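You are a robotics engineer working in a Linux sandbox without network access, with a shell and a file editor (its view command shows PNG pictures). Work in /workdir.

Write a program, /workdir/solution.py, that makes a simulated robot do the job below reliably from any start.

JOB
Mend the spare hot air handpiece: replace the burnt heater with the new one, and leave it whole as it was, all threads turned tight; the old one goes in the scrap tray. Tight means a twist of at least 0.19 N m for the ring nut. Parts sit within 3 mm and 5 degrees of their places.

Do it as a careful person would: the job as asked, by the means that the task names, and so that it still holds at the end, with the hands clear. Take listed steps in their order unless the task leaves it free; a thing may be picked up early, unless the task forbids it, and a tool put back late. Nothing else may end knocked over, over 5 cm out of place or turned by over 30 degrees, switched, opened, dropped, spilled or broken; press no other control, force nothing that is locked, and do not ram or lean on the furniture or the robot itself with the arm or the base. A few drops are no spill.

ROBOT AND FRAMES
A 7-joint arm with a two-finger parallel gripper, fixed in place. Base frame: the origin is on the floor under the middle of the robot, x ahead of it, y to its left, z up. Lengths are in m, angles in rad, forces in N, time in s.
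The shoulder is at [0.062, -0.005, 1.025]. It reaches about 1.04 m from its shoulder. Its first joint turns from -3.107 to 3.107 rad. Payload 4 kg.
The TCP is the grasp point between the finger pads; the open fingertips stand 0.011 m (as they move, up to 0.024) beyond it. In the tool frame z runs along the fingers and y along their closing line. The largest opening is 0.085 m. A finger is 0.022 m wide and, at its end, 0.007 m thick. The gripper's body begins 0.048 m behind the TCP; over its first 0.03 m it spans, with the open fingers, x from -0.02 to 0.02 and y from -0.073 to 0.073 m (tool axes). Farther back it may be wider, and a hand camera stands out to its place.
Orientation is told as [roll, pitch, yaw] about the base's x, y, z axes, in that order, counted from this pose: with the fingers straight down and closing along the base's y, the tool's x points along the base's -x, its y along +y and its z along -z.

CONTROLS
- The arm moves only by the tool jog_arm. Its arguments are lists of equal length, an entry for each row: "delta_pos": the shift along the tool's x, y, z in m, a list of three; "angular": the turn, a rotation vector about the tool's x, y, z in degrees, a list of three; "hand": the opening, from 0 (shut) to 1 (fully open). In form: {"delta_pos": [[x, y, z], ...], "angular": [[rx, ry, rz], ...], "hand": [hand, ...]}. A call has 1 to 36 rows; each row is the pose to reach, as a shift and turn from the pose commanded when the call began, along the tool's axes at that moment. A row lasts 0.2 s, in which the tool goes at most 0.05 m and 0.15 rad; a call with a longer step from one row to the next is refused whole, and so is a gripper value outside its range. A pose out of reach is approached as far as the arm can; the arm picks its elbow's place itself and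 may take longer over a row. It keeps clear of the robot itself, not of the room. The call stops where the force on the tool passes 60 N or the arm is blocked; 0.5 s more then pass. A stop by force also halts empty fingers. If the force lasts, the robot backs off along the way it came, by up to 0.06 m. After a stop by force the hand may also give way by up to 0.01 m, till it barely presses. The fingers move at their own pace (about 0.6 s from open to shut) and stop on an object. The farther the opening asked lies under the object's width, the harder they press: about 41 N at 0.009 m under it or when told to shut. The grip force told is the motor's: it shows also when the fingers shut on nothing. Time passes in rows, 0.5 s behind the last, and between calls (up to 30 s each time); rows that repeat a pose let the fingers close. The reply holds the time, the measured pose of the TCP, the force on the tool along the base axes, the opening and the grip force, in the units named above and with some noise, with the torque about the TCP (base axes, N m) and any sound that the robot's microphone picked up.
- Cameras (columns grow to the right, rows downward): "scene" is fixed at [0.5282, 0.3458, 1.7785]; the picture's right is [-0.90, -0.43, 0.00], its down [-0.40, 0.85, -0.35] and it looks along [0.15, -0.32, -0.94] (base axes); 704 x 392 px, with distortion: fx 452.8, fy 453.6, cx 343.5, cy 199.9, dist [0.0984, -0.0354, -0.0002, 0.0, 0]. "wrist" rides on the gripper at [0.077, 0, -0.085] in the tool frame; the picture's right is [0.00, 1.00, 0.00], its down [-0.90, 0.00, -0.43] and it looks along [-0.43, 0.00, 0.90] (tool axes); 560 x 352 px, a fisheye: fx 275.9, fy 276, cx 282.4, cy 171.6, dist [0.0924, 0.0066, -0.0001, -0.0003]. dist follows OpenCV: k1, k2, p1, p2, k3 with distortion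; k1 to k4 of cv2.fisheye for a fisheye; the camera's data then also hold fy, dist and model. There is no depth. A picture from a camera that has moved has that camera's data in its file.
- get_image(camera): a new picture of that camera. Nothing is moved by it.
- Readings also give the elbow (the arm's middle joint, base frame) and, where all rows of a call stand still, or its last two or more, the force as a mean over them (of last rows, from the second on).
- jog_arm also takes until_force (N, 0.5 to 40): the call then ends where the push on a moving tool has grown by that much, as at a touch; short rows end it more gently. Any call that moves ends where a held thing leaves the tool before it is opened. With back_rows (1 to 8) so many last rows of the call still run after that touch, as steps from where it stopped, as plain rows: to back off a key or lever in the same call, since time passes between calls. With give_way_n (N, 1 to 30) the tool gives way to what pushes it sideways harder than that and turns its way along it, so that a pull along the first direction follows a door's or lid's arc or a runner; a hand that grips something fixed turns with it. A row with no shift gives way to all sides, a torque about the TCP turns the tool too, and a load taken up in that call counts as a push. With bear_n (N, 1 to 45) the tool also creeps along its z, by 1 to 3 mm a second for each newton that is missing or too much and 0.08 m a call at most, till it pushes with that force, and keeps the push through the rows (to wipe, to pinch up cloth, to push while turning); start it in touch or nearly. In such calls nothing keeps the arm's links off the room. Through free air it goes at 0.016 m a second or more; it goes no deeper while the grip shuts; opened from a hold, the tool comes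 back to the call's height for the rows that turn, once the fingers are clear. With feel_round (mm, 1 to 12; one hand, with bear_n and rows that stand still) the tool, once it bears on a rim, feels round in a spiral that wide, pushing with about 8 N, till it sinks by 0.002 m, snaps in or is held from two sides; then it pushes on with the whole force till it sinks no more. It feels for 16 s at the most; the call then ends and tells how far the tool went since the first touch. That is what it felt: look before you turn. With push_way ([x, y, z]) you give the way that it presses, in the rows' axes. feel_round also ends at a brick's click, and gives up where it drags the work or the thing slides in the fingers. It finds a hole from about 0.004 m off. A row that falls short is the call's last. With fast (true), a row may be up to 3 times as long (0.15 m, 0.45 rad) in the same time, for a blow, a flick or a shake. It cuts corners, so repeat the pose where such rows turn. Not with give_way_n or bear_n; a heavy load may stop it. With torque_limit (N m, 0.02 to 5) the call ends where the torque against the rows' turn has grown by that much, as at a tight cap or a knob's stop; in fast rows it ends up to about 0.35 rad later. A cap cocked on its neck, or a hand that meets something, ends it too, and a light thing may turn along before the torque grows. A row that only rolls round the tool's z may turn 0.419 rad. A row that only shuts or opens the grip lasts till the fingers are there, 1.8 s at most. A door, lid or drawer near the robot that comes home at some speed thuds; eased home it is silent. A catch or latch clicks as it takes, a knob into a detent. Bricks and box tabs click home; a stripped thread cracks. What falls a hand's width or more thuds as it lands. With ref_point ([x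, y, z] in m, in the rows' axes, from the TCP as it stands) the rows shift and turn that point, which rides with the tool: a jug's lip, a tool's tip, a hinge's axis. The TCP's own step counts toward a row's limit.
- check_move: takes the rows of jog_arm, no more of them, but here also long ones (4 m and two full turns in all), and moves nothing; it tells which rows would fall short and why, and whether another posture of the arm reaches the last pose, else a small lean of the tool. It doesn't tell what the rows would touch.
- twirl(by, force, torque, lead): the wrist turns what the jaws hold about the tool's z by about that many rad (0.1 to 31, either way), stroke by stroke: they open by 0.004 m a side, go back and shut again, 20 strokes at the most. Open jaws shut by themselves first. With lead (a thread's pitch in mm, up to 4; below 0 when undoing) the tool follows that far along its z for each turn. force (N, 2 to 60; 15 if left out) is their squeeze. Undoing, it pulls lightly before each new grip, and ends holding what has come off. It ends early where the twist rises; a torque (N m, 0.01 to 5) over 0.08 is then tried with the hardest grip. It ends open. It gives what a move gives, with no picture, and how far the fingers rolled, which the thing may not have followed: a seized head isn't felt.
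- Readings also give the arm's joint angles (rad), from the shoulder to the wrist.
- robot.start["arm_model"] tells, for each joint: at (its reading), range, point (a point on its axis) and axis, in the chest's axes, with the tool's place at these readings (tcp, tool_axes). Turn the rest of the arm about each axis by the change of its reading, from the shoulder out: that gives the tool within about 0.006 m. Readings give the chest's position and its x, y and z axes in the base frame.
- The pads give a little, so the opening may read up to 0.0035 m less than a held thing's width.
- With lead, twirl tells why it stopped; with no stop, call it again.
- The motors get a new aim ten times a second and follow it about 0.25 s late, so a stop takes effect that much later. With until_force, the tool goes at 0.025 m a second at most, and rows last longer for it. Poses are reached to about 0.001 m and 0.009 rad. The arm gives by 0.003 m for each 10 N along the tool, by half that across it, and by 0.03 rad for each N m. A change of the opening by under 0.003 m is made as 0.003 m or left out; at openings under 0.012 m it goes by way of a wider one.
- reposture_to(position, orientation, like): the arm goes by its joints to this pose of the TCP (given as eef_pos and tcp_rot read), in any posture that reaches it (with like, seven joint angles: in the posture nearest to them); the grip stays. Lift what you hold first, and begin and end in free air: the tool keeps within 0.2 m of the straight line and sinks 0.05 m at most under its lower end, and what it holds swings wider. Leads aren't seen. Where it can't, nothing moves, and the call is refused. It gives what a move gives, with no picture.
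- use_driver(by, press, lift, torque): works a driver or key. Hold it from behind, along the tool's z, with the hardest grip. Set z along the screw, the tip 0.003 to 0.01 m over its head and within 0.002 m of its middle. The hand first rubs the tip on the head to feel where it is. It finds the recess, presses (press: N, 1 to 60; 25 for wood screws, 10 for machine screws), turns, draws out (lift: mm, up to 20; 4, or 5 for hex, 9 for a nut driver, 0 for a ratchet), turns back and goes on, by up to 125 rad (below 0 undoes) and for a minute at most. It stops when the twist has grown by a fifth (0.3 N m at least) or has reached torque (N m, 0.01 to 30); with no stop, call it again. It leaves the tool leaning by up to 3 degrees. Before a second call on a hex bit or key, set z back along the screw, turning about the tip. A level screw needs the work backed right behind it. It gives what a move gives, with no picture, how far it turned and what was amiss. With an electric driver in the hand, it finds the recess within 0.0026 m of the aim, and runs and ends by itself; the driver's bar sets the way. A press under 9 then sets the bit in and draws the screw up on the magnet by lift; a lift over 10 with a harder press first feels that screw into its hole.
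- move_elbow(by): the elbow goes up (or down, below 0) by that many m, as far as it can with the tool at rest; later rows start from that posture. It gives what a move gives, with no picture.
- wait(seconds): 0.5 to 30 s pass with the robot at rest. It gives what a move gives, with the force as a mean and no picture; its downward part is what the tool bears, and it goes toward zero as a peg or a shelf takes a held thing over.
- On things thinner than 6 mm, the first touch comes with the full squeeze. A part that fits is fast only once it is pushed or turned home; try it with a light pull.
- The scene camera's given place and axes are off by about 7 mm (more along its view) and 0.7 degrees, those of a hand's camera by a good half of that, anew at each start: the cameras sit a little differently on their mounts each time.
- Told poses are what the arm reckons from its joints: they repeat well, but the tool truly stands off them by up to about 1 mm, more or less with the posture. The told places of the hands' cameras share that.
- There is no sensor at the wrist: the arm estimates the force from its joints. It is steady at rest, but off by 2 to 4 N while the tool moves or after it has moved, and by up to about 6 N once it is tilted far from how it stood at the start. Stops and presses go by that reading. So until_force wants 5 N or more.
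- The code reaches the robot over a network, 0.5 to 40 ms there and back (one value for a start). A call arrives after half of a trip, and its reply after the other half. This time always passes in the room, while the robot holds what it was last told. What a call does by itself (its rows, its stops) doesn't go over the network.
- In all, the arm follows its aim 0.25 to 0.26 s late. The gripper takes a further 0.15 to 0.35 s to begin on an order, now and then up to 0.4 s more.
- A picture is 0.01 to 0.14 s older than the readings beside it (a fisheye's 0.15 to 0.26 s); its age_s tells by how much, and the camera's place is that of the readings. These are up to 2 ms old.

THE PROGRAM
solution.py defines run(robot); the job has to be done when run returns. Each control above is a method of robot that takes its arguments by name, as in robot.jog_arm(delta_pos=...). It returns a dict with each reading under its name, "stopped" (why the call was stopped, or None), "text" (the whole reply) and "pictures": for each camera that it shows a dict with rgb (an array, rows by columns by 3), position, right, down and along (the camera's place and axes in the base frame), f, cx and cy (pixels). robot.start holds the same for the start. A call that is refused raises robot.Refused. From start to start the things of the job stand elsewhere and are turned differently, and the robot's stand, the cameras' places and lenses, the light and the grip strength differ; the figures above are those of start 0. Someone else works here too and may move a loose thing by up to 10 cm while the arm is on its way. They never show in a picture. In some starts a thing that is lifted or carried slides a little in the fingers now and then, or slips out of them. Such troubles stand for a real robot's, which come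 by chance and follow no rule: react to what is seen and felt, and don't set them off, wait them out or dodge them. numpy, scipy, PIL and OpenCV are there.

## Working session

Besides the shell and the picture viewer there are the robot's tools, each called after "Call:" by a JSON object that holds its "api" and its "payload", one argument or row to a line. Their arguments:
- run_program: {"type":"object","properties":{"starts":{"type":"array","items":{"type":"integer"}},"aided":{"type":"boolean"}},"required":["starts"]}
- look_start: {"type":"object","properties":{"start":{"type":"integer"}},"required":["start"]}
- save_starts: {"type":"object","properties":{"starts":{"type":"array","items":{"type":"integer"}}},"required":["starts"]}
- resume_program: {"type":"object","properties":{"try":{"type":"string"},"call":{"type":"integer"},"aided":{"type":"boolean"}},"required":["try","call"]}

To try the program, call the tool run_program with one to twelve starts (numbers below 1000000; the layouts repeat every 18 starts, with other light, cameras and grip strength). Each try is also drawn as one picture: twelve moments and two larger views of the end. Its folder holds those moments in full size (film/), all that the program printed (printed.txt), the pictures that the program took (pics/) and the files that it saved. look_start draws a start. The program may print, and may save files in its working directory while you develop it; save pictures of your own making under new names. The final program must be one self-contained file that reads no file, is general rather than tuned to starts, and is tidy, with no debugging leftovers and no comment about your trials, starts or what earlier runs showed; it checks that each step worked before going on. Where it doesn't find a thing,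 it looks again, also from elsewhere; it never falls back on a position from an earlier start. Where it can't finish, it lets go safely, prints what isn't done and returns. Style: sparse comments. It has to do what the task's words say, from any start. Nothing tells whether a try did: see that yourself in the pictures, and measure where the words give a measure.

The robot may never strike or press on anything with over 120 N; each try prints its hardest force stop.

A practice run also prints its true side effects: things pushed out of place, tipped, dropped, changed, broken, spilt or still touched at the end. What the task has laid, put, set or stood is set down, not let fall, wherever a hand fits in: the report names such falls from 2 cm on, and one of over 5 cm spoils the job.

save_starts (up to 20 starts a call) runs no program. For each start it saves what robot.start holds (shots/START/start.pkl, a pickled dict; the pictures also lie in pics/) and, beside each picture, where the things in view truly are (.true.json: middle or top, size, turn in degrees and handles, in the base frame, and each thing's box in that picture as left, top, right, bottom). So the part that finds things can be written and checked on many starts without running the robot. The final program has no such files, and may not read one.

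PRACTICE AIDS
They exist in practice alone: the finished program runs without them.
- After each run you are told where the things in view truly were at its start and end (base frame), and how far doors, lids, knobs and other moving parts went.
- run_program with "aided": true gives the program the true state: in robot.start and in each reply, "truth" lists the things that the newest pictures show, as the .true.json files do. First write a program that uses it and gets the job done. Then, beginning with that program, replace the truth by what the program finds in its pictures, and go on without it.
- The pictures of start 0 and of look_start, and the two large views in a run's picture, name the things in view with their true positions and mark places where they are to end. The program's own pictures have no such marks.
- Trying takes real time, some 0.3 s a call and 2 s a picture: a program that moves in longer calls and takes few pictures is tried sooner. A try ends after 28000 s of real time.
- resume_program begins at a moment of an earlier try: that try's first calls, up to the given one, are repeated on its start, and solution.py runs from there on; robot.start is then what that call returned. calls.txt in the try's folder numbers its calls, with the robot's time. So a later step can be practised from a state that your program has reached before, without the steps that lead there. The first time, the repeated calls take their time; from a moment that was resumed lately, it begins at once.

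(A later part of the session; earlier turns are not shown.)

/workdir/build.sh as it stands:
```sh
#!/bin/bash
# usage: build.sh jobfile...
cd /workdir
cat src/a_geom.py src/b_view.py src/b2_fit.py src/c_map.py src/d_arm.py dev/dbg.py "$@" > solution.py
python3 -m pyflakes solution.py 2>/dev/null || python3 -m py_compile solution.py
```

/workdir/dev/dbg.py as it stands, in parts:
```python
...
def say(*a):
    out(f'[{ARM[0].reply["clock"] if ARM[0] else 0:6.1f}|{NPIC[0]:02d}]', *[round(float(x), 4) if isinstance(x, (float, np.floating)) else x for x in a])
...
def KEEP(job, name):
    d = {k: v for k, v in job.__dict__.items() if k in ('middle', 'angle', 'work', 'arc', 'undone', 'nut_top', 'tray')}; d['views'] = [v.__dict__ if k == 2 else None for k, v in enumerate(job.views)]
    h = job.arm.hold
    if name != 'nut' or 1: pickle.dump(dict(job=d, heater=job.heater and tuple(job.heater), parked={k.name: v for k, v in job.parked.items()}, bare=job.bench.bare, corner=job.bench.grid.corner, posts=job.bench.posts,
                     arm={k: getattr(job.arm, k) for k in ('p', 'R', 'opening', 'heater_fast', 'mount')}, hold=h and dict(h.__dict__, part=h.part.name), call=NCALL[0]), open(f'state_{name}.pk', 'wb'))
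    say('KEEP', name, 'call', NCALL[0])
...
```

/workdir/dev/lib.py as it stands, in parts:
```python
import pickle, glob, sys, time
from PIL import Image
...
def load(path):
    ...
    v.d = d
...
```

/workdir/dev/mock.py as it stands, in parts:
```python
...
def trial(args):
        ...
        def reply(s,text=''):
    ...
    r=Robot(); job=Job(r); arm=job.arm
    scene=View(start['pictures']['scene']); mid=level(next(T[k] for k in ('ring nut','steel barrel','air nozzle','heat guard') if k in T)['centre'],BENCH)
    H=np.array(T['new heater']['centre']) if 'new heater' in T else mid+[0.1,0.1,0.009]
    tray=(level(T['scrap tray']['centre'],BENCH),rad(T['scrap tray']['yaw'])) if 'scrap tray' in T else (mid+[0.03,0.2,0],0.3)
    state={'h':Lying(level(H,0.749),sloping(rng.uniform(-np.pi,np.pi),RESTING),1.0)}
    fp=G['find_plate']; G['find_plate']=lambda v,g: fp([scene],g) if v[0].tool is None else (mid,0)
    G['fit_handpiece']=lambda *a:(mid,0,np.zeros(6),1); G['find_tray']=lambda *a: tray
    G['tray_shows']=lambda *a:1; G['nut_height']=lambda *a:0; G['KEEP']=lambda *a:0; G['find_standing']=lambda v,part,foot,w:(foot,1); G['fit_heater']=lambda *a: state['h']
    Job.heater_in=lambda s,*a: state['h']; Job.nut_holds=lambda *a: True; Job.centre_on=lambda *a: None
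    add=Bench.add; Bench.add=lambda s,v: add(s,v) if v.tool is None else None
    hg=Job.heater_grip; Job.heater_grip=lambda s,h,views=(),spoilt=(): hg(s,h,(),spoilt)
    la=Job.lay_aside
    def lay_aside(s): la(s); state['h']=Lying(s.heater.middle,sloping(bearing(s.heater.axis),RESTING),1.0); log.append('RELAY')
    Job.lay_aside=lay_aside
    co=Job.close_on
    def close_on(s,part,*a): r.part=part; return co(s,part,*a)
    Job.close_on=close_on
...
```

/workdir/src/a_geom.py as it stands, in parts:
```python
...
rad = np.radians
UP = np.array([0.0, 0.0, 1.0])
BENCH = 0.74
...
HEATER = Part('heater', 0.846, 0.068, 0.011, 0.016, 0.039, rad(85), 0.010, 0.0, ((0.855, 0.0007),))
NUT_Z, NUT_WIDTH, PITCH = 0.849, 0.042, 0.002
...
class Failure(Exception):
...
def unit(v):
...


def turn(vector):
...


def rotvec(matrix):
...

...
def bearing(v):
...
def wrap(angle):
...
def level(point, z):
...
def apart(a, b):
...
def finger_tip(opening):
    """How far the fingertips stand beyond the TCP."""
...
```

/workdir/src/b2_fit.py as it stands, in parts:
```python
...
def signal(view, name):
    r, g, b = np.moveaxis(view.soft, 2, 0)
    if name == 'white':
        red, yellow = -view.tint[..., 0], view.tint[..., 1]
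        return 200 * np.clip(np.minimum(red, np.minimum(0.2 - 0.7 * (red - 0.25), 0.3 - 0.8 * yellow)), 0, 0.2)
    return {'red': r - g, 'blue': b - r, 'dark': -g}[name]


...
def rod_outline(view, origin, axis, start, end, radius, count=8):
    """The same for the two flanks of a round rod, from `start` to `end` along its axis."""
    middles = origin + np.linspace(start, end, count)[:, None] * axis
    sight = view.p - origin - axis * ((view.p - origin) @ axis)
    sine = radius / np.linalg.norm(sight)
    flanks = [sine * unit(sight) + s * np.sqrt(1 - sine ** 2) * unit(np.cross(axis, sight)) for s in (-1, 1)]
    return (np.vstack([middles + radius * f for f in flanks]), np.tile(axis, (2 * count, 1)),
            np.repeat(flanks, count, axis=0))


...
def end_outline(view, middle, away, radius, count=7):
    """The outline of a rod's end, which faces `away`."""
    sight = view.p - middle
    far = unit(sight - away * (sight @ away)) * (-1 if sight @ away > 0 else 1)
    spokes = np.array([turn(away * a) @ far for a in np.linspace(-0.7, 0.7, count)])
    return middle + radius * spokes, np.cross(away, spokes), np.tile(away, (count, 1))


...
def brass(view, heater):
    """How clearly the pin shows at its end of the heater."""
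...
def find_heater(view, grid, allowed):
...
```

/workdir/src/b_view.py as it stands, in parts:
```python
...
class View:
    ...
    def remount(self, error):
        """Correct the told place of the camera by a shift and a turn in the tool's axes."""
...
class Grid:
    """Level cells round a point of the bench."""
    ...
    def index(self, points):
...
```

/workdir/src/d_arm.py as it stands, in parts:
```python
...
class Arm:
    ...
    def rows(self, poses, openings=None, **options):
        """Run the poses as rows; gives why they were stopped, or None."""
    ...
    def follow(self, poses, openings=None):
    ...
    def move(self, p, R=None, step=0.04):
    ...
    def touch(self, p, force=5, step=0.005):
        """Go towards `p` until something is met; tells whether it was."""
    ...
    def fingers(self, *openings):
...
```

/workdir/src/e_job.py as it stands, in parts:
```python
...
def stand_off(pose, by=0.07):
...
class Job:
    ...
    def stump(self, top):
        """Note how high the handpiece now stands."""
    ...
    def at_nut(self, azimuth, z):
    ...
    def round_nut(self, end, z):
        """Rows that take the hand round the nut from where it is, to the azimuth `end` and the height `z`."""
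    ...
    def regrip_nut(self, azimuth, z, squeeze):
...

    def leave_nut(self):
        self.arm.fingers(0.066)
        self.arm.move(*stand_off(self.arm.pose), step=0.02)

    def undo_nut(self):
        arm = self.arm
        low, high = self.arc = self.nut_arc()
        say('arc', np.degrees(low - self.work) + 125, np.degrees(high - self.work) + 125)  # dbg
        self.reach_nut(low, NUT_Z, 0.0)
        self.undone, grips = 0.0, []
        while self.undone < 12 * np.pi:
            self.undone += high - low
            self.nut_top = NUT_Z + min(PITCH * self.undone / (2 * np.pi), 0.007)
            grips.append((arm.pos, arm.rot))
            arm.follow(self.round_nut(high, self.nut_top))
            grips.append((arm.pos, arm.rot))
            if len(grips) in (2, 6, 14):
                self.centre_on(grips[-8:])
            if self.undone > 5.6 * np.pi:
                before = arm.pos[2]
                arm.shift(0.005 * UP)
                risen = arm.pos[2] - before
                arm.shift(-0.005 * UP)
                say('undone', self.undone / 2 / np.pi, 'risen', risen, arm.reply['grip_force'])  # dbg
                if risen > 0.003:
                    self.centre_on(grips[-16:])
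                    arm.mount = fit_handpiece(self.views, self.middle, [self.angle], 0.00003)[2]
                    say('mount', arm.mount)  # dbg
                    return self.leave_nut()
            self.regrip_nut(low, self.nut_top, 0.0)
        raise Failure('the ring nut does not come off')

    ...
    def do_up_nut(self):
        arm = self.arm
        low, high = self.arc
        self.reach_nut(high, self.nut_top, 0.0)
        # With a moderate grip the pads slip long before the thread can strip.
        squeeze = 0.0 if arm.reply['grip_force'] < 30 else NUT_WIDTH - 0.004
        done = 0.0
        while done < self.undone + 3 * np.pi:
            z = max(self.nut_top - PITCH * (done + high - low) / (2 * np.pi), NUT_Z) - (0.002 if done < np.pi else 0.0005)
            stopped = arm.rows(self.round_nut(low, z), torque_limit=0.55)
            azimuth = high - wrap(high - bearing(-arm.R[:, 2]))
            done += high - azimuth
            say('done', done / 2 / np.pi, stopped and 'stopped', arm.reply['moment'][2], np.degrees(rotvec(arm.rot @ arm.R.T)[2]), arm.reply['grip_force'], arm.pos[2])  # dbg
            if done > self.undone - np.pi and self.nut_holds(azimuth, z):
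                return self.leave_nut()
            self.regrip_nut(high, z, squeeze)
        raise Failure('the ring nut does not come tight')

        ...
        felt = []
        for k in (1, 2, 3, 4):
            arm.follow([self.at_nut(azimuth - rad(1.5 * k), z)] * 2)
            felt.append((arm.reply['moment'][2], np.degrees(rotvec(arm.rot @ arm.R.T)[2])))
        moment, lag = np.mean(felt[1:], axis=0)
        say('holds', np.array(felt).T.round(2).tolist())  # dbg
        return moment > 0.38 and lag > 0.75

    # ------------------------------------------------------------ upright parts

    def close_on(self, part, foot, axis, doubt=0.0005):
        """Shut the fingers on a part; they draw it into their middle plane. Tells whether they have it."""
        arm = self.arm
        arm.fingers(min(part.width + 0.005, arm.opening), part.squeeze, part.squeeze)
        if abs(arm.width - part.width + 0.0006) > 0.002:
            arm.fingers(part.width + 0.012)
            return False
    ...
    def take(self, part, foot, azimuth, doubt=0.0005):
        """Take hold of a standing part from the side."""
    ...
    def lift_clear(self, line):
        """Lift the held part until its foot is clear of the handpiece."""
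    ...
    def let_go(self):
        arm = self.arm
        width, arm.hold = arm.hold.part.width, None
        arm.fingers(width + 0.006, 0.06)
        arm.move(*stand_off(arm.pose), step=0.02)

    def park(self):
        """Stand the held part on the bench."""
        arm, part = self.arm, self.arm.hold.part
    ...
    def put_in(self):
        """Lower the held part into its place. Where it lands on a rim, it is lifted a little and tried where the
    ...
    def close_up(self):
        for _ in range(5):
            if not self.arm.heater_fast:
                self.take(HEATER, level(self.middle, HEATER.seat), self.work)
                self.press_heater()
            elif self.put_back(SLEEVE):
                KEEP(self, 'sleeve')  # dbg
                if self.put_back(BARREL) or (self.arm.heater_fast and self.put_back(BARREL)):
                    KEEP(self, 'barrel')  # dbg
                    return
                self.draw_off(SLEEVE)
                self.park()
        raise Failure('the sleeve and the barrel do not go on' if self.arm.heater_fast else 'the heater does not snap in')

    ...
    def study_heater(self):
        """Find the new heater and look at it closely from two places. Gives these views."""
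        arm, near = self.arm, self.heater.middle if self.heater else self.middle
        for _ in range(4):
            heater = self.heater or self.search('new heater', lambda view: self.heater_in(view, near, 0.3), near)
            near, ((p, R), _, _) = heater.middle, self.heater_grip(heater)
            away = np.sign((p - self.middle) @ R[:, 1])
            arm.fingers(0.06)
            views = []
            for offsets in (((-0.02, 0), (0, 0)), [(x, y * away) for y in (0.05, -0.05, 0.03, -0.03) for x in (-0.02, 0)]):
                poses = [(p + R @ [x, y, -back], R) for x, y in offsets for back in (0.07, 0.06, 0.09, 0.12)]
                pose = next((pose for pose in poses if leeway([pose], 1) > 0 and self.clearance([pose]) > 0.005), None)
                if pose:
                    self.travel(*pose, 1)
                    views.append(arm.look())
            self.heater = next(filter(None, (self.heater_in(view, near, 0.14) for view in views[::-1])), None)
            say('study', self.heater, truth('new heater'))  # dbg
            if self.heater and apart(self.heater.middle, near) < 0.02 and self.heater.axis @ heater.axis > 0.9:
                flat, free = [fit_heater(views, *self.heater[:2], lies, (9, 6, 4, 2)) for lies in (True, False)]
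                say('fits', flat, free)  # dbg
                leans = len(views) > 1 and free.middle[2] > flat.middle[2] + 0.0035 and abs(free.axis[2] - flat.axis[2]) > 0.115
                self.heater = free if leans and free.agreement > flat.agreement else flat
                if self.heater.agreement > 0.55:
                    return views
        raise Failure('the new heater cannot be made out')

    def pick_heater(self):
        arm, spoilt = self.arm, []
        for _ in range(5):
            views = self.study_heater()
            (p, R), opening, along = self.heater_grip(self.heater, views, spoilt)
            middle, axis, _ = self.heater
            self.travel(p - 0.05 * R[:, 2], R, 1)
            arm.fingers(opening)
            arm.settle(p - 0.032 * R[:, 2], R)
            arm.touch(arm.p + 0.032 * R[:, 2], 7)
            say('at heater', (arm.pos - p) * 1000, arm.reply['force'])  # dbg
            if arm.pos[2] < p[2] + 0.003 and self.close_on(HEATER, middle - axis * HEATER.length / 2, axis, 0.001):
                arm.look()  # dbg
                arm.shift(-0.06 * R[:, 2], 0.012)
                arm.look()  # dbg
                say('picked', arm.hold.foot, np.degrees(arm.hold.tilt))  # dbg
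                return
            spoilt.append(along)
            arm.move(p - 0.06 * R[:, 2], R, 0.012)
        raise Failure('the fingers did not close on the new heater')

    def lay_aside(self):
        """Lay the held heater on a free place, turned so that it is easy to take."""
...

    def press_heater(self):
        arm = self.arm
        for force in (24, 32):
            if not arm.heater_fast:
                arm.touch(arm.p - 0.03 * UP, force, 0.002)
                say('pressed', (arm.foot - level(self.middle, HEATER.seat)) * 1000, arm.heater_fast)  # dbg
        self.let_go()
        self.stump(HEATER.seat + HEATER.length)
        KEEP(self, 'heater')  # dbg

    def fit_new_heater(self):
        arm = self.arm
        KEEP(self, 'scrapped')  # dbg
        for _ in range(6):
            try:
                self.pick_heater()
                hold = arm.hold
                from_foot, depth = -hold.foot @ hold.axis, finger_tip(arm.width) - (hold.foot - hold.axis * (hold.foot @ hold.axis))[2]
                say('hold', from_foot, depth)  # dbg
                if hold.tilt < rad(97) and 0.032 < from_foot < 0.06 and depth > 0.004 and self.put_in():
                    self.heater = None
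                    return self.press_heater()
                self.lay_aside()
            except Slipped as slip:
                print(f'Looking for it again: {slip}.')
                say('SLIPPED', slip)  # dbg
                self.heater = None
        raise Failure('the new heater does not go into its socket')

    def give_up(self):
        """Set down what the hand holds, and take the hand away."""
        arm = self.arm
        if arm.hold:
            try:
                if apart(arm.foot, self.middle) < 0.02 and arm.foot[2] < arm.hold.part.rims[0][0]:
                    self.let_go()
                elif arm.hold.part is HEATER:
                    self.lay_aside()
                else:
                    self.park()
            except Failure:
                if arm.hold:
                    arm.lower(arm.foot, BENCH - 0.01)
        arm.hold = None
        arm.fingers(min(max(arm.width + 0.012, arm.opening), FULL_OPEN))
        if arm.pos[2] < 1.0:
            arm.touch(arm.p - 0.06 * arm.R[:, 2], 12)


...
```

View /workdir/tmp/m.png

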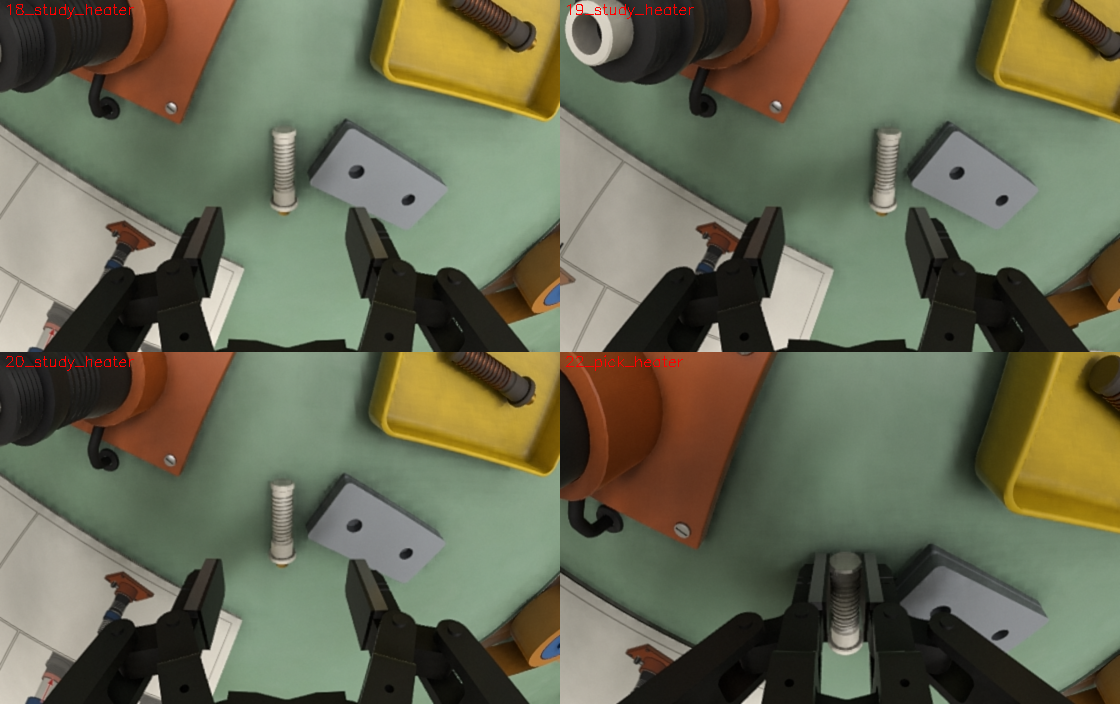

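```bash
cd /workdir && cat > dev/sub.py <<'E'
def sub(path, *pairs):
    s=open(path).read()
    for a,b in pairs:
        assert s.count(a)==1,(path,a,s.count(a))
        s=s.replace(a,b)
    open(path,'w').write(s)
def between(path, a, b, new):
    s=open(path).read(); i=s.index(a); j=s.index(b,i)
    open(path,'w').write(s[:i]+new+s[j:])
E
python3 - <<'E'
exec(open('dev/sub.py').read())
sub('src/b2_fit.py',
("        return 200 * np.clip(np.minimum(red, np.minimum(0.2 - 0.7 * (red - 0.25), 0.3 - 0.8 * yellow)), 0, 0.2)",
 "        pale = np.clip(np.minimum(red, np.minimum(0.2 - 0.7 * (red - 0.25), 0.3 - 0.8 * yellow)), 0, 0.2)\n        return 100 * pale + 40 * np.log(view.soft.min(axis=2) + 8)"),
('''    """The outline of a rod's end, which faces `away`."""
    sight = view.p - middle
    far = unit(sight - away * (sight @ away)) * (-1 if sight @ away > 0 else 1)
    spokes = np.array([turn(away * a) @ far for a in np.linspace(-0.7, 0.7, count)])
''','''    """The near rim of a rod's end, which faces `away`."""
    sight = view.p - middle
    near = unit(sight - away * (sight @ away))
    spokes = np.array([turn(away * a) @ near for a in np.linspace(-0.7, 0.7, count)])
'''),
("    sine = radius / np.linalg.norm(sight)","    sine = min(radius / np.linalg.norm(sight), 1)"))

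between('src/e_job.py','        done = 0.0\n        while done <','    # ------------------------------------------------------------ upright parts','''        done, held = 0.0, 0
        for _ in range(int((self.undone + 3 * np.pi) / (high - low)) + 6):
            z = max(self.nut_top - PITCH * (done + high - low) / (2 * np.pi), NUT_Z) - (0.002 if done < np.pi else 0.0005)
            stopped = arm.rows(self.round_nut(low, z), torque_limit=0.55)
            azimuth = high - wrap(high - bearing(-arm.R[:, 2]))
            done += high - azimuth
            say('done', done / 2 / np.pi, stopped and 'stopped', arm.reply['moment'][2], np.degrees(rotvec(arm.rot @ arm.R.T)[2]), arm.reply['grip_force'], arm.pos[2])  # dbg
            held += done > self.undone - np.pi and self.nut_twist(azimuth, z) > 0.4
            if held == 2:
                return self.leave_nut(z)
            self.regrip_nut(high, z, squeeze)
        raise Failure('the ring nut does not come tight')

    def nut_twist(self, azimuth, z):
        """The twist that the nut withstands over a few more degrees, told by how far the arm gives."""
        arm = self.arm
        lags = []
        for k in (1, 2, 3, 4):
            arm.follow([self.at_nut(azimuth - rad(1.5 * k), z)] * 2)
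            lags.append(rotvec(arm.rot @ arm.R.T)[2])
        say('holds', np.degrees(lags).round(2), np.mean(lags[1:]) / 0.03)  # dbg
        return np.mean(lags[1:]) / 0.03

''')
sub('src/e_job.py',
('''    def leave_nut(self):
        self.arm.fingers(0.066)
        self.arm.move(*stand_off(self.arm.pose), step=0.02)
''','''    def leave_nut(self, z):
        arm = self.arm
        arm.fingers(0.066)
        arm.follow(self.round_nut(self.work, z))
        arm.move(*stand_off(arm.pose), step=0.02)
'''),
("                    return self.leave_nut()\n","                    return self.leave_nut(self.nut_top)\n"),
('''                leans = len(views) > 1 and free.middle[2] > flat.middle[2] + 0.0035 and abs(free.axis[2] - flat.axis[2]) > 0.115
                self.heater = free if leans and free.agreement > flat.agreement else flat
                if self.heater.agreement > 0.55:
''','''                leans = len(views) > 1 and free.middle[2] > flat.middle[2] + 0.005 and free.agreement > flat.agreement + 0.1
                self.heater = free if leans else flat
                if self.heater.agreement > 0.4:
'''),
('''    def pick_heater(self):
''','''    def pick_heater(self):
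        """Take up the new heater. Tells whether it is held well enough to go into its socket."""
'''),
('''                say('picked', arm.hold.foot, np.degrees(arm.hold.tilt))  # dbg
                return
''','''                hold = arm.hold
                from_foot = -hold.foot @ hold.axis
                depth = finger_tip(arm.width) - (hold.foot + from_foot * hold.axis)[2]
                say('hold', from_foot, depth, np.degrees(hold.tilt))  # dbg
                return middle[2] < BENCH + 0.012 and hold.tilt < rad(97) and 0.032 < from_foot < 0.06 and depth > 0.004
'''),
('''                self.take(HEATER, level(self.middle, HEATER.seat), self.work)
                self.press_heater()
            elif''','''                self.fit_new_heater(in_socket=True)
            elif'''),
)
between('src/e_job.py','    def press_heater(self):','    def give_up(self):','''    def press_heater(self):
        """Press the held heater home and let go; if it does not snap in, lift it out again."""
        arm = self.arm
        for force in (24, 32):
            if not arm.heater_fast:
                arm.touch(arm.p - 0.03 * UP, force, 0.002)
                say('pressed', (arm.foot - level(self.middle, HEATER.seat)) * 1000, arm.heater_fast)  # dbg
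        if arm.heater_fast:
            self.let_go()
            self.stump(HEATER.seat + HEATER.length)
        else:
            self.lift_clear(arm.foot)

    def fit_new_heater(self, in_socket=False):
        arm = self.arm
        KEEP(self, 'scrapped')  # dbg
        for k in range(7):
            try:
                if in_socket and k == 0:
                    self.take(HEATER, level(self.middle, HEATER.seat), self.work)
                    self.press_heater()
                elif self.pick_heater() and self.put_in():
                    self.press_heater()
                self.heater = None
                if not arm.hold:
                    KEEP(self, 'heater')  # dbg
                    return
                self.lay_aside()
            except Slipped as slip:
                print(f'Looking for it again: {slip}.')
                say('SLIPPED', slip)  # dbg
                self.heater = None
        raise Failure('the new heater does not go into its socket')

''')
sub('dev/mock.py',("Job.nut_holds=lambda *a: True","Job.nut_twist=lambda *a: 1"))
E
cat > dev/t11.py <<'E'
exec(open('dev/lib.py').read())
import warnings; warnings.simplefilter('ignore')
for r in sorted(glob.glob('runs/024_*')+glob.glob('runs/027_*')+glob.glob('runs/029_*')+glob.glob('runs/030*'))[int(sys.argv[1])::2]:
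    s=r[5:]
    for f in [r+'/01_view_from.pkl',r+'/02_view_from.pkl']+sorted(glob.glob(r+'/*study_heater.pkl'))[:2]:
        v=load(f); T=v.d['truth'].get('new heater')
        if not T: s+=' | not in view'; continue
        c=np.array(T['centre']); far='view_from' in f
        if not far: v.remount(v.d['mount'])
        h=find_heater(v,Grid(c,0.3,0.002) if far else Grid(c,0.14,0.001),1)
        s+=' | '+('None' if h is None else f'{apart(h.middle,c)*1000:.1f} {np.degrees(bearing(h.axis)):.0f} a{h.agreement:.2f} b{brass(v,h):.1f}')
    print(s,flush=True)
E
(python3 dev/t11.py 0 > tmp/a.txt & python3 dev/t11.py 1 > tmp/b.txt; wait); cat tmp/a.txt tmp/b.txt | sort
```

```text
024_start36 | 2.4 165 a0.98 b1.0 | 5.8 161 a0.81 b1.0
024_start38 | 6.9 -46 a1.00 b1.0 | None
024_start41 | 5.5 57 a1.00 b1.0 | 6.6 56 a0.67 b1.0 | 0.5 57 a1.00 b1.0 | 1.4 57 a0.82 b1.0
024_start44 | None | 3.6 -171 a0.79 b1.0
027_start36 | 2.5 165 a0.91 b1.0 | 5.9 161 a0.74 b1.0
027_start41 | 5.5 57 a0.99 b1.0 | 7.2 58 a0.64 b1.0
027_start46 | 1.6 -99 a0.84 b1.0 | 5.3 -96 a0.71 b0.2
027_start52 | 13.1 33 a0.64 b1.0 | 16.1 31 a0.52 b1.0
029_start38 | 7.0 -46 a0.99 b1.0 | None
029_start41 | 5.5 56 a0.85 b1.0 | 7.8 59 a0.65 b1.0
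029_start44 | None | 3.8 -171 a0.86 b1.0
029_start47 | 4.6 51 a0.81 b1.0 | 9.0 53 a0.68 b1.0
030_start54 | 1.9 165 a1.00 b0.9 | 4.5 164 a0.83 b1.0 | 1.0 165 a0.84 b0.8 | 1.6 165 a0.83 b0.8
030_start55 | 6.5 97 a0.89 b0.9 | 5.6 95 a0.81 b1.0 | 1.1 97 a0.99 b1.0 | 1.3 96 a0.99 b1.0
030_start56 | 4.4 -47 a0.96 b1.0 | None | 2.0 -46 a0.70 b0.7 | None
030_start57 | 3.4 103 a0.55 b0.9 | None | 2.1 102 a0.94 b1.0 | 1.7 100 a0.93 b1.0
030_start58 | 8.7 57 a0.90 b1.0 | 9.3 57 a0.62 b1.0 | 1.0 59 a0.92 b1.0 | 1.9 59 a0.99 b1.0
030_start59 | 3.7 56 a0.94 b0.9 | 5.8 59 a0.57 b1.0 | 1.6 57 a1.00 b1.0 | 1.3 57 a0.78 b1.0
030_start60 | 6.6 92 a0.76 b1.0 | 4.8 93 a0.62 b1.0 | 1.3 93 a0.94 b1.0 | 2.1 94 a0.86 b1.0
030_start61 | 3.0 -133 a0.76 b0.6 | 6.0 -130 a0.77 b0.2 | 1.1 -129 a0.98 b1.0 | 1.2 -129 a0.98 b1.0
030_start62 | None | 4.9 -171 a0.60 b1.0 | 5.0 -172 a0.59 b1.0 | 3.0 -168 a0.68 b1.0
030_start63 | 3.6 -74 a1.00 b1.0 | 5.7 -75 a0.94 b0.7 | 0.5 -73 a0.75 b0.9 | 1.4 -73 a0.83 b0.9
030_start66 | 5.5 -146 a0.76 b1.0 | 4.9 -146 a0.74 b1.0 | 0.9 -144 a0.80 b1.0 | 2.0 -144 a0.80 b1.0
030_start68 | 2.3 -39 a0.94 b1.0 | 2.7 -40 a0.73 b1.0 | 0.7 -39 a0.76 b0.9 | 1.5 -39 a0.94 b1.0
```

```bash
cd /workdir && ./build.sh src/e_job.py && python3 dev/mock.py 0 0 1 14 17 | cut -c1-120
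```

```text
0 0 ok t 336 cpu 3 least -0.03 flips 4 relay 0 r 0.83  grip (95, -10, np.float64(0.0)) 0.027 0.041  grip (95, -10, np.fl
1 1 ok t 342 cpu 3 least 0.05 flips 4 relay 0 r 0.70  grip (85, 0, np.float64(0.0)) 0.027 0.041  grip (85, 0, np.float64
14 14 ok t 372 cpu 4 least -0.02 flips 4 relay 1 r 0.70  grip (95, 15, np.float64(0.0)) 0.027 0.035  grip (95, 15, np.fl
17 17 ok t 327 cpu 3 least 0.06 flips 4 relay 0 r 0.66  grip (85, 0, np.float64(0.0)) 0.027 0.041  grip (85, 0, np.float
```

Call:
{"api": "run_program", "payload": {
  "starts": [61,62,68,64,65,67,69,70,71,72,80,86],
  "aided": true
}}

```text
start 61: the program ran to its end; ended at 551 s after 311 calls; force stops 0; side effects: none; picture: runs/033_start61/film.png
truly, at the start (base frame, m): steel barrel middle [0.63, -0.057, 0.896], turned -135.0 degrees; heat guard middle [0.63, -0.057, 0.879], turned -135.0 degrees; new heater middle [0.692, 0.047, 0.749], turned -129.0 degrees; ring nut middle [0.63, -0.057, 0.849], turned -135.0 degrees; air nozzle middle [0.63, -0.057, 0.953], turned -135.0 degrees; scrap top [0.631, 0.118, 0.744], turned -145.0 degrees
truly, at the end (base frame, m): steel barrel middle [0.63, -0.057, 0.896], turned -136.0 degrees; heat guard middle [0.63, -0.057, 0.879], turned -77.0 degrees; ring nut middle [0.63, -0.057, 0.849], turned -81.0 degrees; air nozzle middle [0.63, -0.057, 0.953], turned -136.0 degrees; burnt heater middle [0.633, 0.116, 0.754], turned 116.0 degrees; scrap tray middle [0.631, 0.118, 0.755], turned -145.0 degrees; heater stand middle [0.786, 0.07, 0.748], turned -135.0 degrees; leaflet middle [0.791, -0.261, 0.873], turned -144.0 degrees
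Done: the heater is replaced and the ring nut is tight.

start 62: the program ran to its end; ended at 577 s after 327 calls; force stops 0; side effects: none; picture: runs/033_start62/film.png
truly, at the start (base frame, m): steel barrel middle [0.63, -0.057, 0.896], turned -135.0 degrees; heat guard middle [0.63, -0.057, 0.879], turned -135.0 degrees; new heater middle [0.595, -0.125, 0.755], turned -173.0 degrees; ring nut middle [0.63, -0.057, 0.849], turned -135.0 degrees; air nozzle middle [0.63, -0.057, 0.953], turned -135.0 degrees; scrap top [0.708, 0.141, 0.744], turned -132.0 degrees; scrap tray middle [0.708, 0.141, 0.755], turned -132.0 degrees
truly, at the end (base frame, m): steel barrel middle [0.63, -0.057, 0.896], turned -136.0 degrees; heat guard middle [0.63, -0.057, 0.879], turned -87.0 degrees; ring nut middle [0.63, -0.057, 0.849], turned -87.0 degrees; air nozzle middle [0.63, -0.057, 0.953], turned -136.0 degrees; burnt heater middle [0.701, 0.125, 0.753], turned 131.0 degrees; scrap top [0.708, 0.141, 0.744], turned -132.0 degrees; scrap tray middle [0.708, 0.141, 0.755], turned -132.0 degrees; heater stand middle [0.786, 0.07, 0.748], turned -135.0 degrees; leaflet middle [0.807, -0.28, 0.873], turned -147.0 degrees
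Done: the heater is replaced and the ring nut is tight.

start 68: the program ran to its end; ended at 562 s after 335 calls; force stops 0; side effects: none; picture: runs/033_start68/film.png
truly, at the start (base frame, m): steel barrel middle [0.355, -0.436, 0.896], turned 180.0 degrees; heat guard middle [0.355, -0.436, 0.879], turned 180.0 degrees; new heater middle [0.411, -0.561, 0.749], turned -38.0 degrees; ring nut middle [0.355, -0.436, 0.849], turned 180.0 degrees; air nozzle middle [0.355, -0.436, 0.953], turned 180.0 degrees; scrap top [0.563, -0.322, 0.744], turned 144.0 degrees
truly, at the end (base frame, m): steel barrel middle [0.355, -0.436, 0.896], turned 179.0 degrees; heat guard middle [0.355, -0.436, 0.879], turned -127.0 degrees; ring nut middle [0.355, -0.436, 0.849], turned -125.0 degrees; air nozzle middle [0.355, -0.436, 0.953], turned 179.0 degrees; burnt heater middle [0.562, -0.322, 0.754], turned 41.0 degrees; scrap top [0.563, -0.323, 0.744], turned 144.0 degrees; scrap tray middle [0.563, -0.323, 0.755], turned 144.0 degrees; heater stand middle [0.555, -0.456, 0.748], turned 180.0 degrees; leaflet middle [0.358, -0.762, 0.873], turned -180.0 degrees
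Done: the heater is replaced and the ring nut is tight.

start 64: the program ran to its end; ended at 579 s after 329 calls; force stops 0; side effects: none; picture: runs/033_start64/film.png
truly, at the start (base frame, m): steel barrel middle [0.63, -0.057, 0.896], turned -135.0 degrees; heat guard middle [0.63, -0.057, 0.879], turned -135.0 degrees; new heater middle [0.863, -0.02, 0.749], turned -100.0 degrees; ring nut middle [0.63, -0.057, 0.849], turned -135.0 degrees; air nozzle middle [0.63, -0.057, 0.953], turned -135.0 degrees; scrap top [0.653, 0.157, 0.744], turned -143.0 degrees
truly, at the end (base frame, m): steel barrel middle [0.63, -0.058, 0.896], turned -132.0 degrees; heat guard middle [0.63, -0.057, 0.879], turned -100.0 degrees; ring nut middle [0.63, -0.057, 0.849], turned -101.0 degrees; air nozzle middle [0.63, -0.058, 0.953], turned -132.0 degrees; burnt heater middle [0.656, 0.159, 0.753], turned 120.0 degrees; scrap tray middle [0.653, 0.158, 0.755], turned -143.0 degrees; heater stand middle [0.786, 0.07, 0.748], turned -135.0 degrees; leaflet middle [0.843, -0.252, 0.873], turned -134.0 degrees
Done: the heater is replaced and the ring nut is tight.

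start 65: the program ran to its end; ended at 540 s after 297 calls; force stops 0; side effects: none; picture: runs/033_start65/film.png
truly, at the start (base frame, m): steel barrel middle [0.595, -0.022, 0.896], turned -135.0 degrees; heat guard middle [0.595, -0.022, 0.879], turned -135.0 degrees; new heater middle [0.491, 0.137, 0.749], turned 52.0 degrees; ring nut middle [0.595, -0.022, 0.849], turned -135.0 degrees; air nozzle middle [0.595, -0.022, 0.953], turned -135.0 degrees; scrap top [0.652, 0.16, 0.744], turned -139.0 degrees
truly, at the end (base frame, m): steel barrel middle [0.595, -0.021, 0.896], turned -135.0 degrees; heat guard middle [0.595, -0.022, 0.879], turned -91.0 degrees; ring nut middle [0.595, -0.022, 0.849], turned -91.0 degrees; air nozzle middle [0.595, -0.021, 0.953], turned -135.0 degrees; burnt heater middle [0.656, 0.157, 0.754], turned 119.0 degrees; scrap top [0.653, 0.16, 0.744], turned -139.0 degrees; scrap tray middle [0.653, 0.16, 0.755], turned -139.0 degrees; heater stand middle [0.75, 0.105, 0.748], turned -135.0 degrees; leaflet middle [0.828, -0.15, 0.873], turned -118.0 degrees
Done: the heater is replaced and the ring nut is tight.

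start 67: the program ran to its end; ended at 1148 s after 864 calls; force stops 0; side effects: none; picture: runs/033_start67/film.png
truly, at the start (base frame, m): steel barrel middle [0.665, 0.049, 0.896], turned -135.0 degrees; heat guard middle [0.665, 0.049, 0.879], turned -135.0 degrees; new heater middle [0.736, -0.008, 0.749], turned -174.0 degrees; ring nut middle [0.665, 0.049, 0.849], turned -135.0 degrees; air nozzle middle [0.665, 0.049, 0.953], turned -135.0 degrees; scrap top [0.713, 0.252, 0.744], turned -104.0 degrees
truly, at the end (base frame, m): steel barrel middle [0.665, 0.049, 0.896], turned -136.0 degrees; heat guard middle [0.665, 0.049, 0.879], turned -82.0 degrees; ring nut middle [0.665, 0.049, 0.849], turned -81.0 degrees; air nozzle middle [0.665, 0.049, 0.953], turned -136.0 degrees; burnt heater middle [0.717, 0.255, 0.754], turned 155.0 degrees; scrap top [0.713, 0.252, 0.744], turned -104.0 degrees; scrap tray middle [0.713, 0.252, 0.755], turned -104.0 degrees; heater stand middle [0.821, 0.176, 0.748], turned -135.0 degrees; leaflet middle [0.927, -0.124, 0.873], turned -136.0 degrees
Done: the heater is replaced and the ring nut is tight.

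start 69: the program ran to its end; ended at 517 s after 283 calls; force stops 0; side effects: none; picture: runs/033_start69/film.png
truly, at the start (base frame, m): steel barrel middle [0.665, 0.049, 0.896], turned -135.0 degrees; heat guard middle [0.665, 0.049, 0.879], turned -135.0 degrees; new heater middle [0.729, 0.126, 0.749], turned -63.0 degrees; ring nut middle [0.665, 0.049, 0.849], turned -135.0 degrees; air nozzle middle [0.665, 0.049, 0.953], turned -135.0 degrees; scrap top [0.634, 0.222, 0.744], turned -129.0 degrees
truly, at the end (base frame, m): steel barrel middle [0.665, 0.048, 0.896], turned -134.0 degrees; heat guard middle [0.665, 0.049, 0.879], turned -105.0 degrees; ring nut middle [0.665, 0.049, 0.849], turned -105.0 degrees; air nozzle middle [0.665, 0.048, 0.953], turned -134.0 degrees; burnt heater middle [0.637, 0.223, 0.753], turned 140.0 degrees; scrap top [0.634, 0.222, 0.744], turned -129.0 degrees; scrap tray middle [0.634, 0.222, 0.755], turned -129.0 degrees; heater stand middle [0.821, 0.176, 0.748], turned -135.0 degrees; leaflet middle [0.804, -0.121, 0.873], turned -152.0 degrees
Done: the heater is replaced and the ring nut is tight.

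start 70: the program ran to its end; ended at 737 s after 477 calls; force stops 0; side effects: none; picture: runs/033_start70/film.png
truly, at the start (base frame, m): steel barrel middle [0.665, -0.022, 0.896], turned -135.0 degrees; heat guard middle [0.665, -0.022, 0.879], turned -135.0 degrees; new heater middle [0.783, 0.209, 0.749], turned 30.0 degrees; ring nut middle [0.665, -0.022, 0.849], turned -135.0 degrees; air nozzle middle [0.665, -0.022, 0.953], turned -135.0 degrees; scrap top [0.644, 0.209, 0.744], turned -134.0 degrees
truly, at the end (base frame, m): steel barrel middle [0.666, -0.021, 0.896], turned -133.0 degrees; heat guard middle [0.665, -0.022, 0.879], turned -101.0 degrees; ring nut middle [0.665, -0.022, 0.849], turned -101.0 degrees; air nozzle middle [0.666, -0.021, 0.953], turned -133.0 degrees; burnt heater middle [0.641, 0.209, 0.754], turned 139.0 degrees; scrap top [0.645, 0.209, 0.744], turned -134.0 degrees; scrap tray middle [0.645, 0.209, 0.755], turned -134.0 degrees; heater stand middle [0.821, 0.105, 0.748], turned -135.0 degrees; leaflet middle [0.858, -0.155, 0.873], turned -147.0 degrees
Done: the heater is replaced and the ring nut is tight.

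start 71: the program ran to its end; ended at 509 s after 277 calls; force stops 0; side effects: none; picture: runs/033_start71/film.png
truly, at the start (base frame, m): steel barrel middle [0.665, 0.12, 0.896], turned -135.0 degrees; heat guard middle [0.665, 0.12, 0.879], turned -135.0 degrees; new heater middle [0.615, 0.231, 0.749], turned 50.0 degrees; ring nut middle [0.665, 0.12, 0.849], turned -135.0 degrees; air nozzle middle [0.665, 0.12, 0.953], turned -135.0 degrees; scrap top [0.707, 0.357, 0.744], turned -131.0 degrees
truly, at the end (base frame, m): steel barrel middle [0.665, 0.12, 0.896], turned -134.0 degrees; heat guard middle [0.665, 0.12, 0.879], turned -98.0 degrees; ring nut middle [0.665, 0.12, 0.849], turned -98.0 degrees; air nozzle middle [0.665, 0.12, 0.953], turned -134.0 degrees; burnt heater middle [0.711, 0.35, 0.754], turned 148.0 degrees; scrap top [0.707, 0.357, 0.744], turned -131.0 degrees; scrap tray middle [0.707, 0.357, 0.755], turned -131.0 degrees; heater stand middle [0.821, 0.247, 0.748], turned -135.0 degrees; leaflet middle [0.906, 0.004, 0.873], turned -147.0 degrees
Done: the heater is replaced and the ring nut is tight.

start 72: the program ran to its end; ended at 597 s after 340 calls; force stops 0; side effects: none; picture: runs/033_start72/film.png
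truly, at the start (base frame, m): steel barrel middle [0.701, -0.057, 0.896], turned -135.0 degrees; heat guard middle [0.701, -0.057, 0.879], turned -135.0 degrees; new heater middle [0.831, 0.002, 0.749], turned -107.0 degrees; ring nut middle [0.701, -0.057, 0.849], turned -135.0 degrees; air nozzle middle [0.701, -0.057, 0.953], turned -135.0 degrees; scrap top [0.754, 0.154, 0.744], turned -113.0 degrees
truly, at the end (base frame, m): steel barrel middle [0.701, -0.058, 0.896], turned -135.0 degrees; heat guard middle [0.701, -0.057, 0.879], turned -46.0 degrees; ring nut middle [0.701, -0.057, 0.849], turned -45.0 degrees; air nozzle middle [0.701, -0.058, 0.953], turned -135.0 degrees; burnt heater middle [0.753, 0.158, 0.754], turned 147.0 degrees; scrap top [0.754, 0.154, 0.744], turned -113.0 degrees; scrap tray middle [0.754, 0.154, 0.755], turned -113.0 degrees; heater stand middle [0.858, 0.07, 0.748], turned -135.0 degrees; leaflet middle [0.817, -0.267, 0.873], turned -144.0 degrees
Done: the heater is replaced and the ring nut is tight.

start 80: the program ran to its end; ended at 626 s after 356 calls; force stops 0; side effects: none; picture: runs/033_start80/film.png
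truly, at the start (base frame, m): steel barrel middle [0.63, -0.057, 0.896], turned -135.0 degrees; heat guard middle [0.63, -0.057, 0.879], turned -135.0 degrees; new heater middle [0.595, -0.125, 0.755], turned -173.0 degrees; ring nut middle [0.63, -0.057, 0.849], turned -135.0 degrees; air nozzle middle [0.63, -0.057, 0.953], turned -135.0 degrees; scrap top [0.708, 0.141, 0.744], turned -132.0 degrees
truly, at the end (base frame, m): steel barrel middle [0.631, -0.057, 0.896], turned -135.0 degrees; heat guard middle [0.63, -0.057, 0.879], turned -94.0 degrees; ring nut middle [0.63, -0.057, 0.849], turned -94.0 degrees; air nozzle middle [0.631, -0.057, 0.953], turned -135.0 degrees; burnt heater middle [0.708, 0.142, 0.754], turned 132.0 degrees; scrap top [0.709, 0.141, 0.744], turned -132.0 degrees; scrap tray middle [0.709, 0.141, 0.755], turned -132.0 degrees; heater stand middle [0.786, 0.07, 0.748], turned -135.0 degrees; leaflet middle [0.807, -0.28, 0.873], turned -147.0 degrees
Done: the heater is replaced and the ring nut is tight.

start 86: the program ran to its end; ended at 520 s after 289 calls; force stops 0; side effects: none; picture: runs/033_start86/film.png
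truly, at the start (base frame, m): steel barrel middle [0.355, -0.436, 0.896], turned 180.0 degrees; heat guard middle [0.355, -0.436, 0.879], turned 180.0 degrees; new heater middle [0.411, -0.561, 0.749], turned -38.0 degrees; ring nut middle [0.355, -0.436, 0.849], turned 180.0 degrees; air nozzle middle [0.355, -0.436, 0.953], turned 180.0 degrees; scrap top [0.563, -0.322, 0.744], turned 144.0 degrees
truly, at the end (base frame, m): steel barrel middle [0.355, -0.437, 0.896], turned 179.0 degrees; heat guard middle [0.355, -0.436, 0.879], turned -150.0 degrees; ring nut middle [0.355, -0.436, 0.849], turned -139.0 degrees; air nozzle middle [0.355, -0.437, 0.953], turned 179.0 degrees; burnt heater middle [0.56, -0.319, 0.754], turned 41.0 degrees; scrap top [0.563, -0.322, 0.744], turned 144.0 degrees; scrap tray middle [0.563, -0.322, 0.755], turned 144.0 degrees; heater stand middle [0.555, -0.456, 0.748], turned 180.0 degrees; leaflet middle [0.358, -0.762, 0.873], turned -180.0 degrees
Done: the heater is replaced and the ring nut is tight.
```

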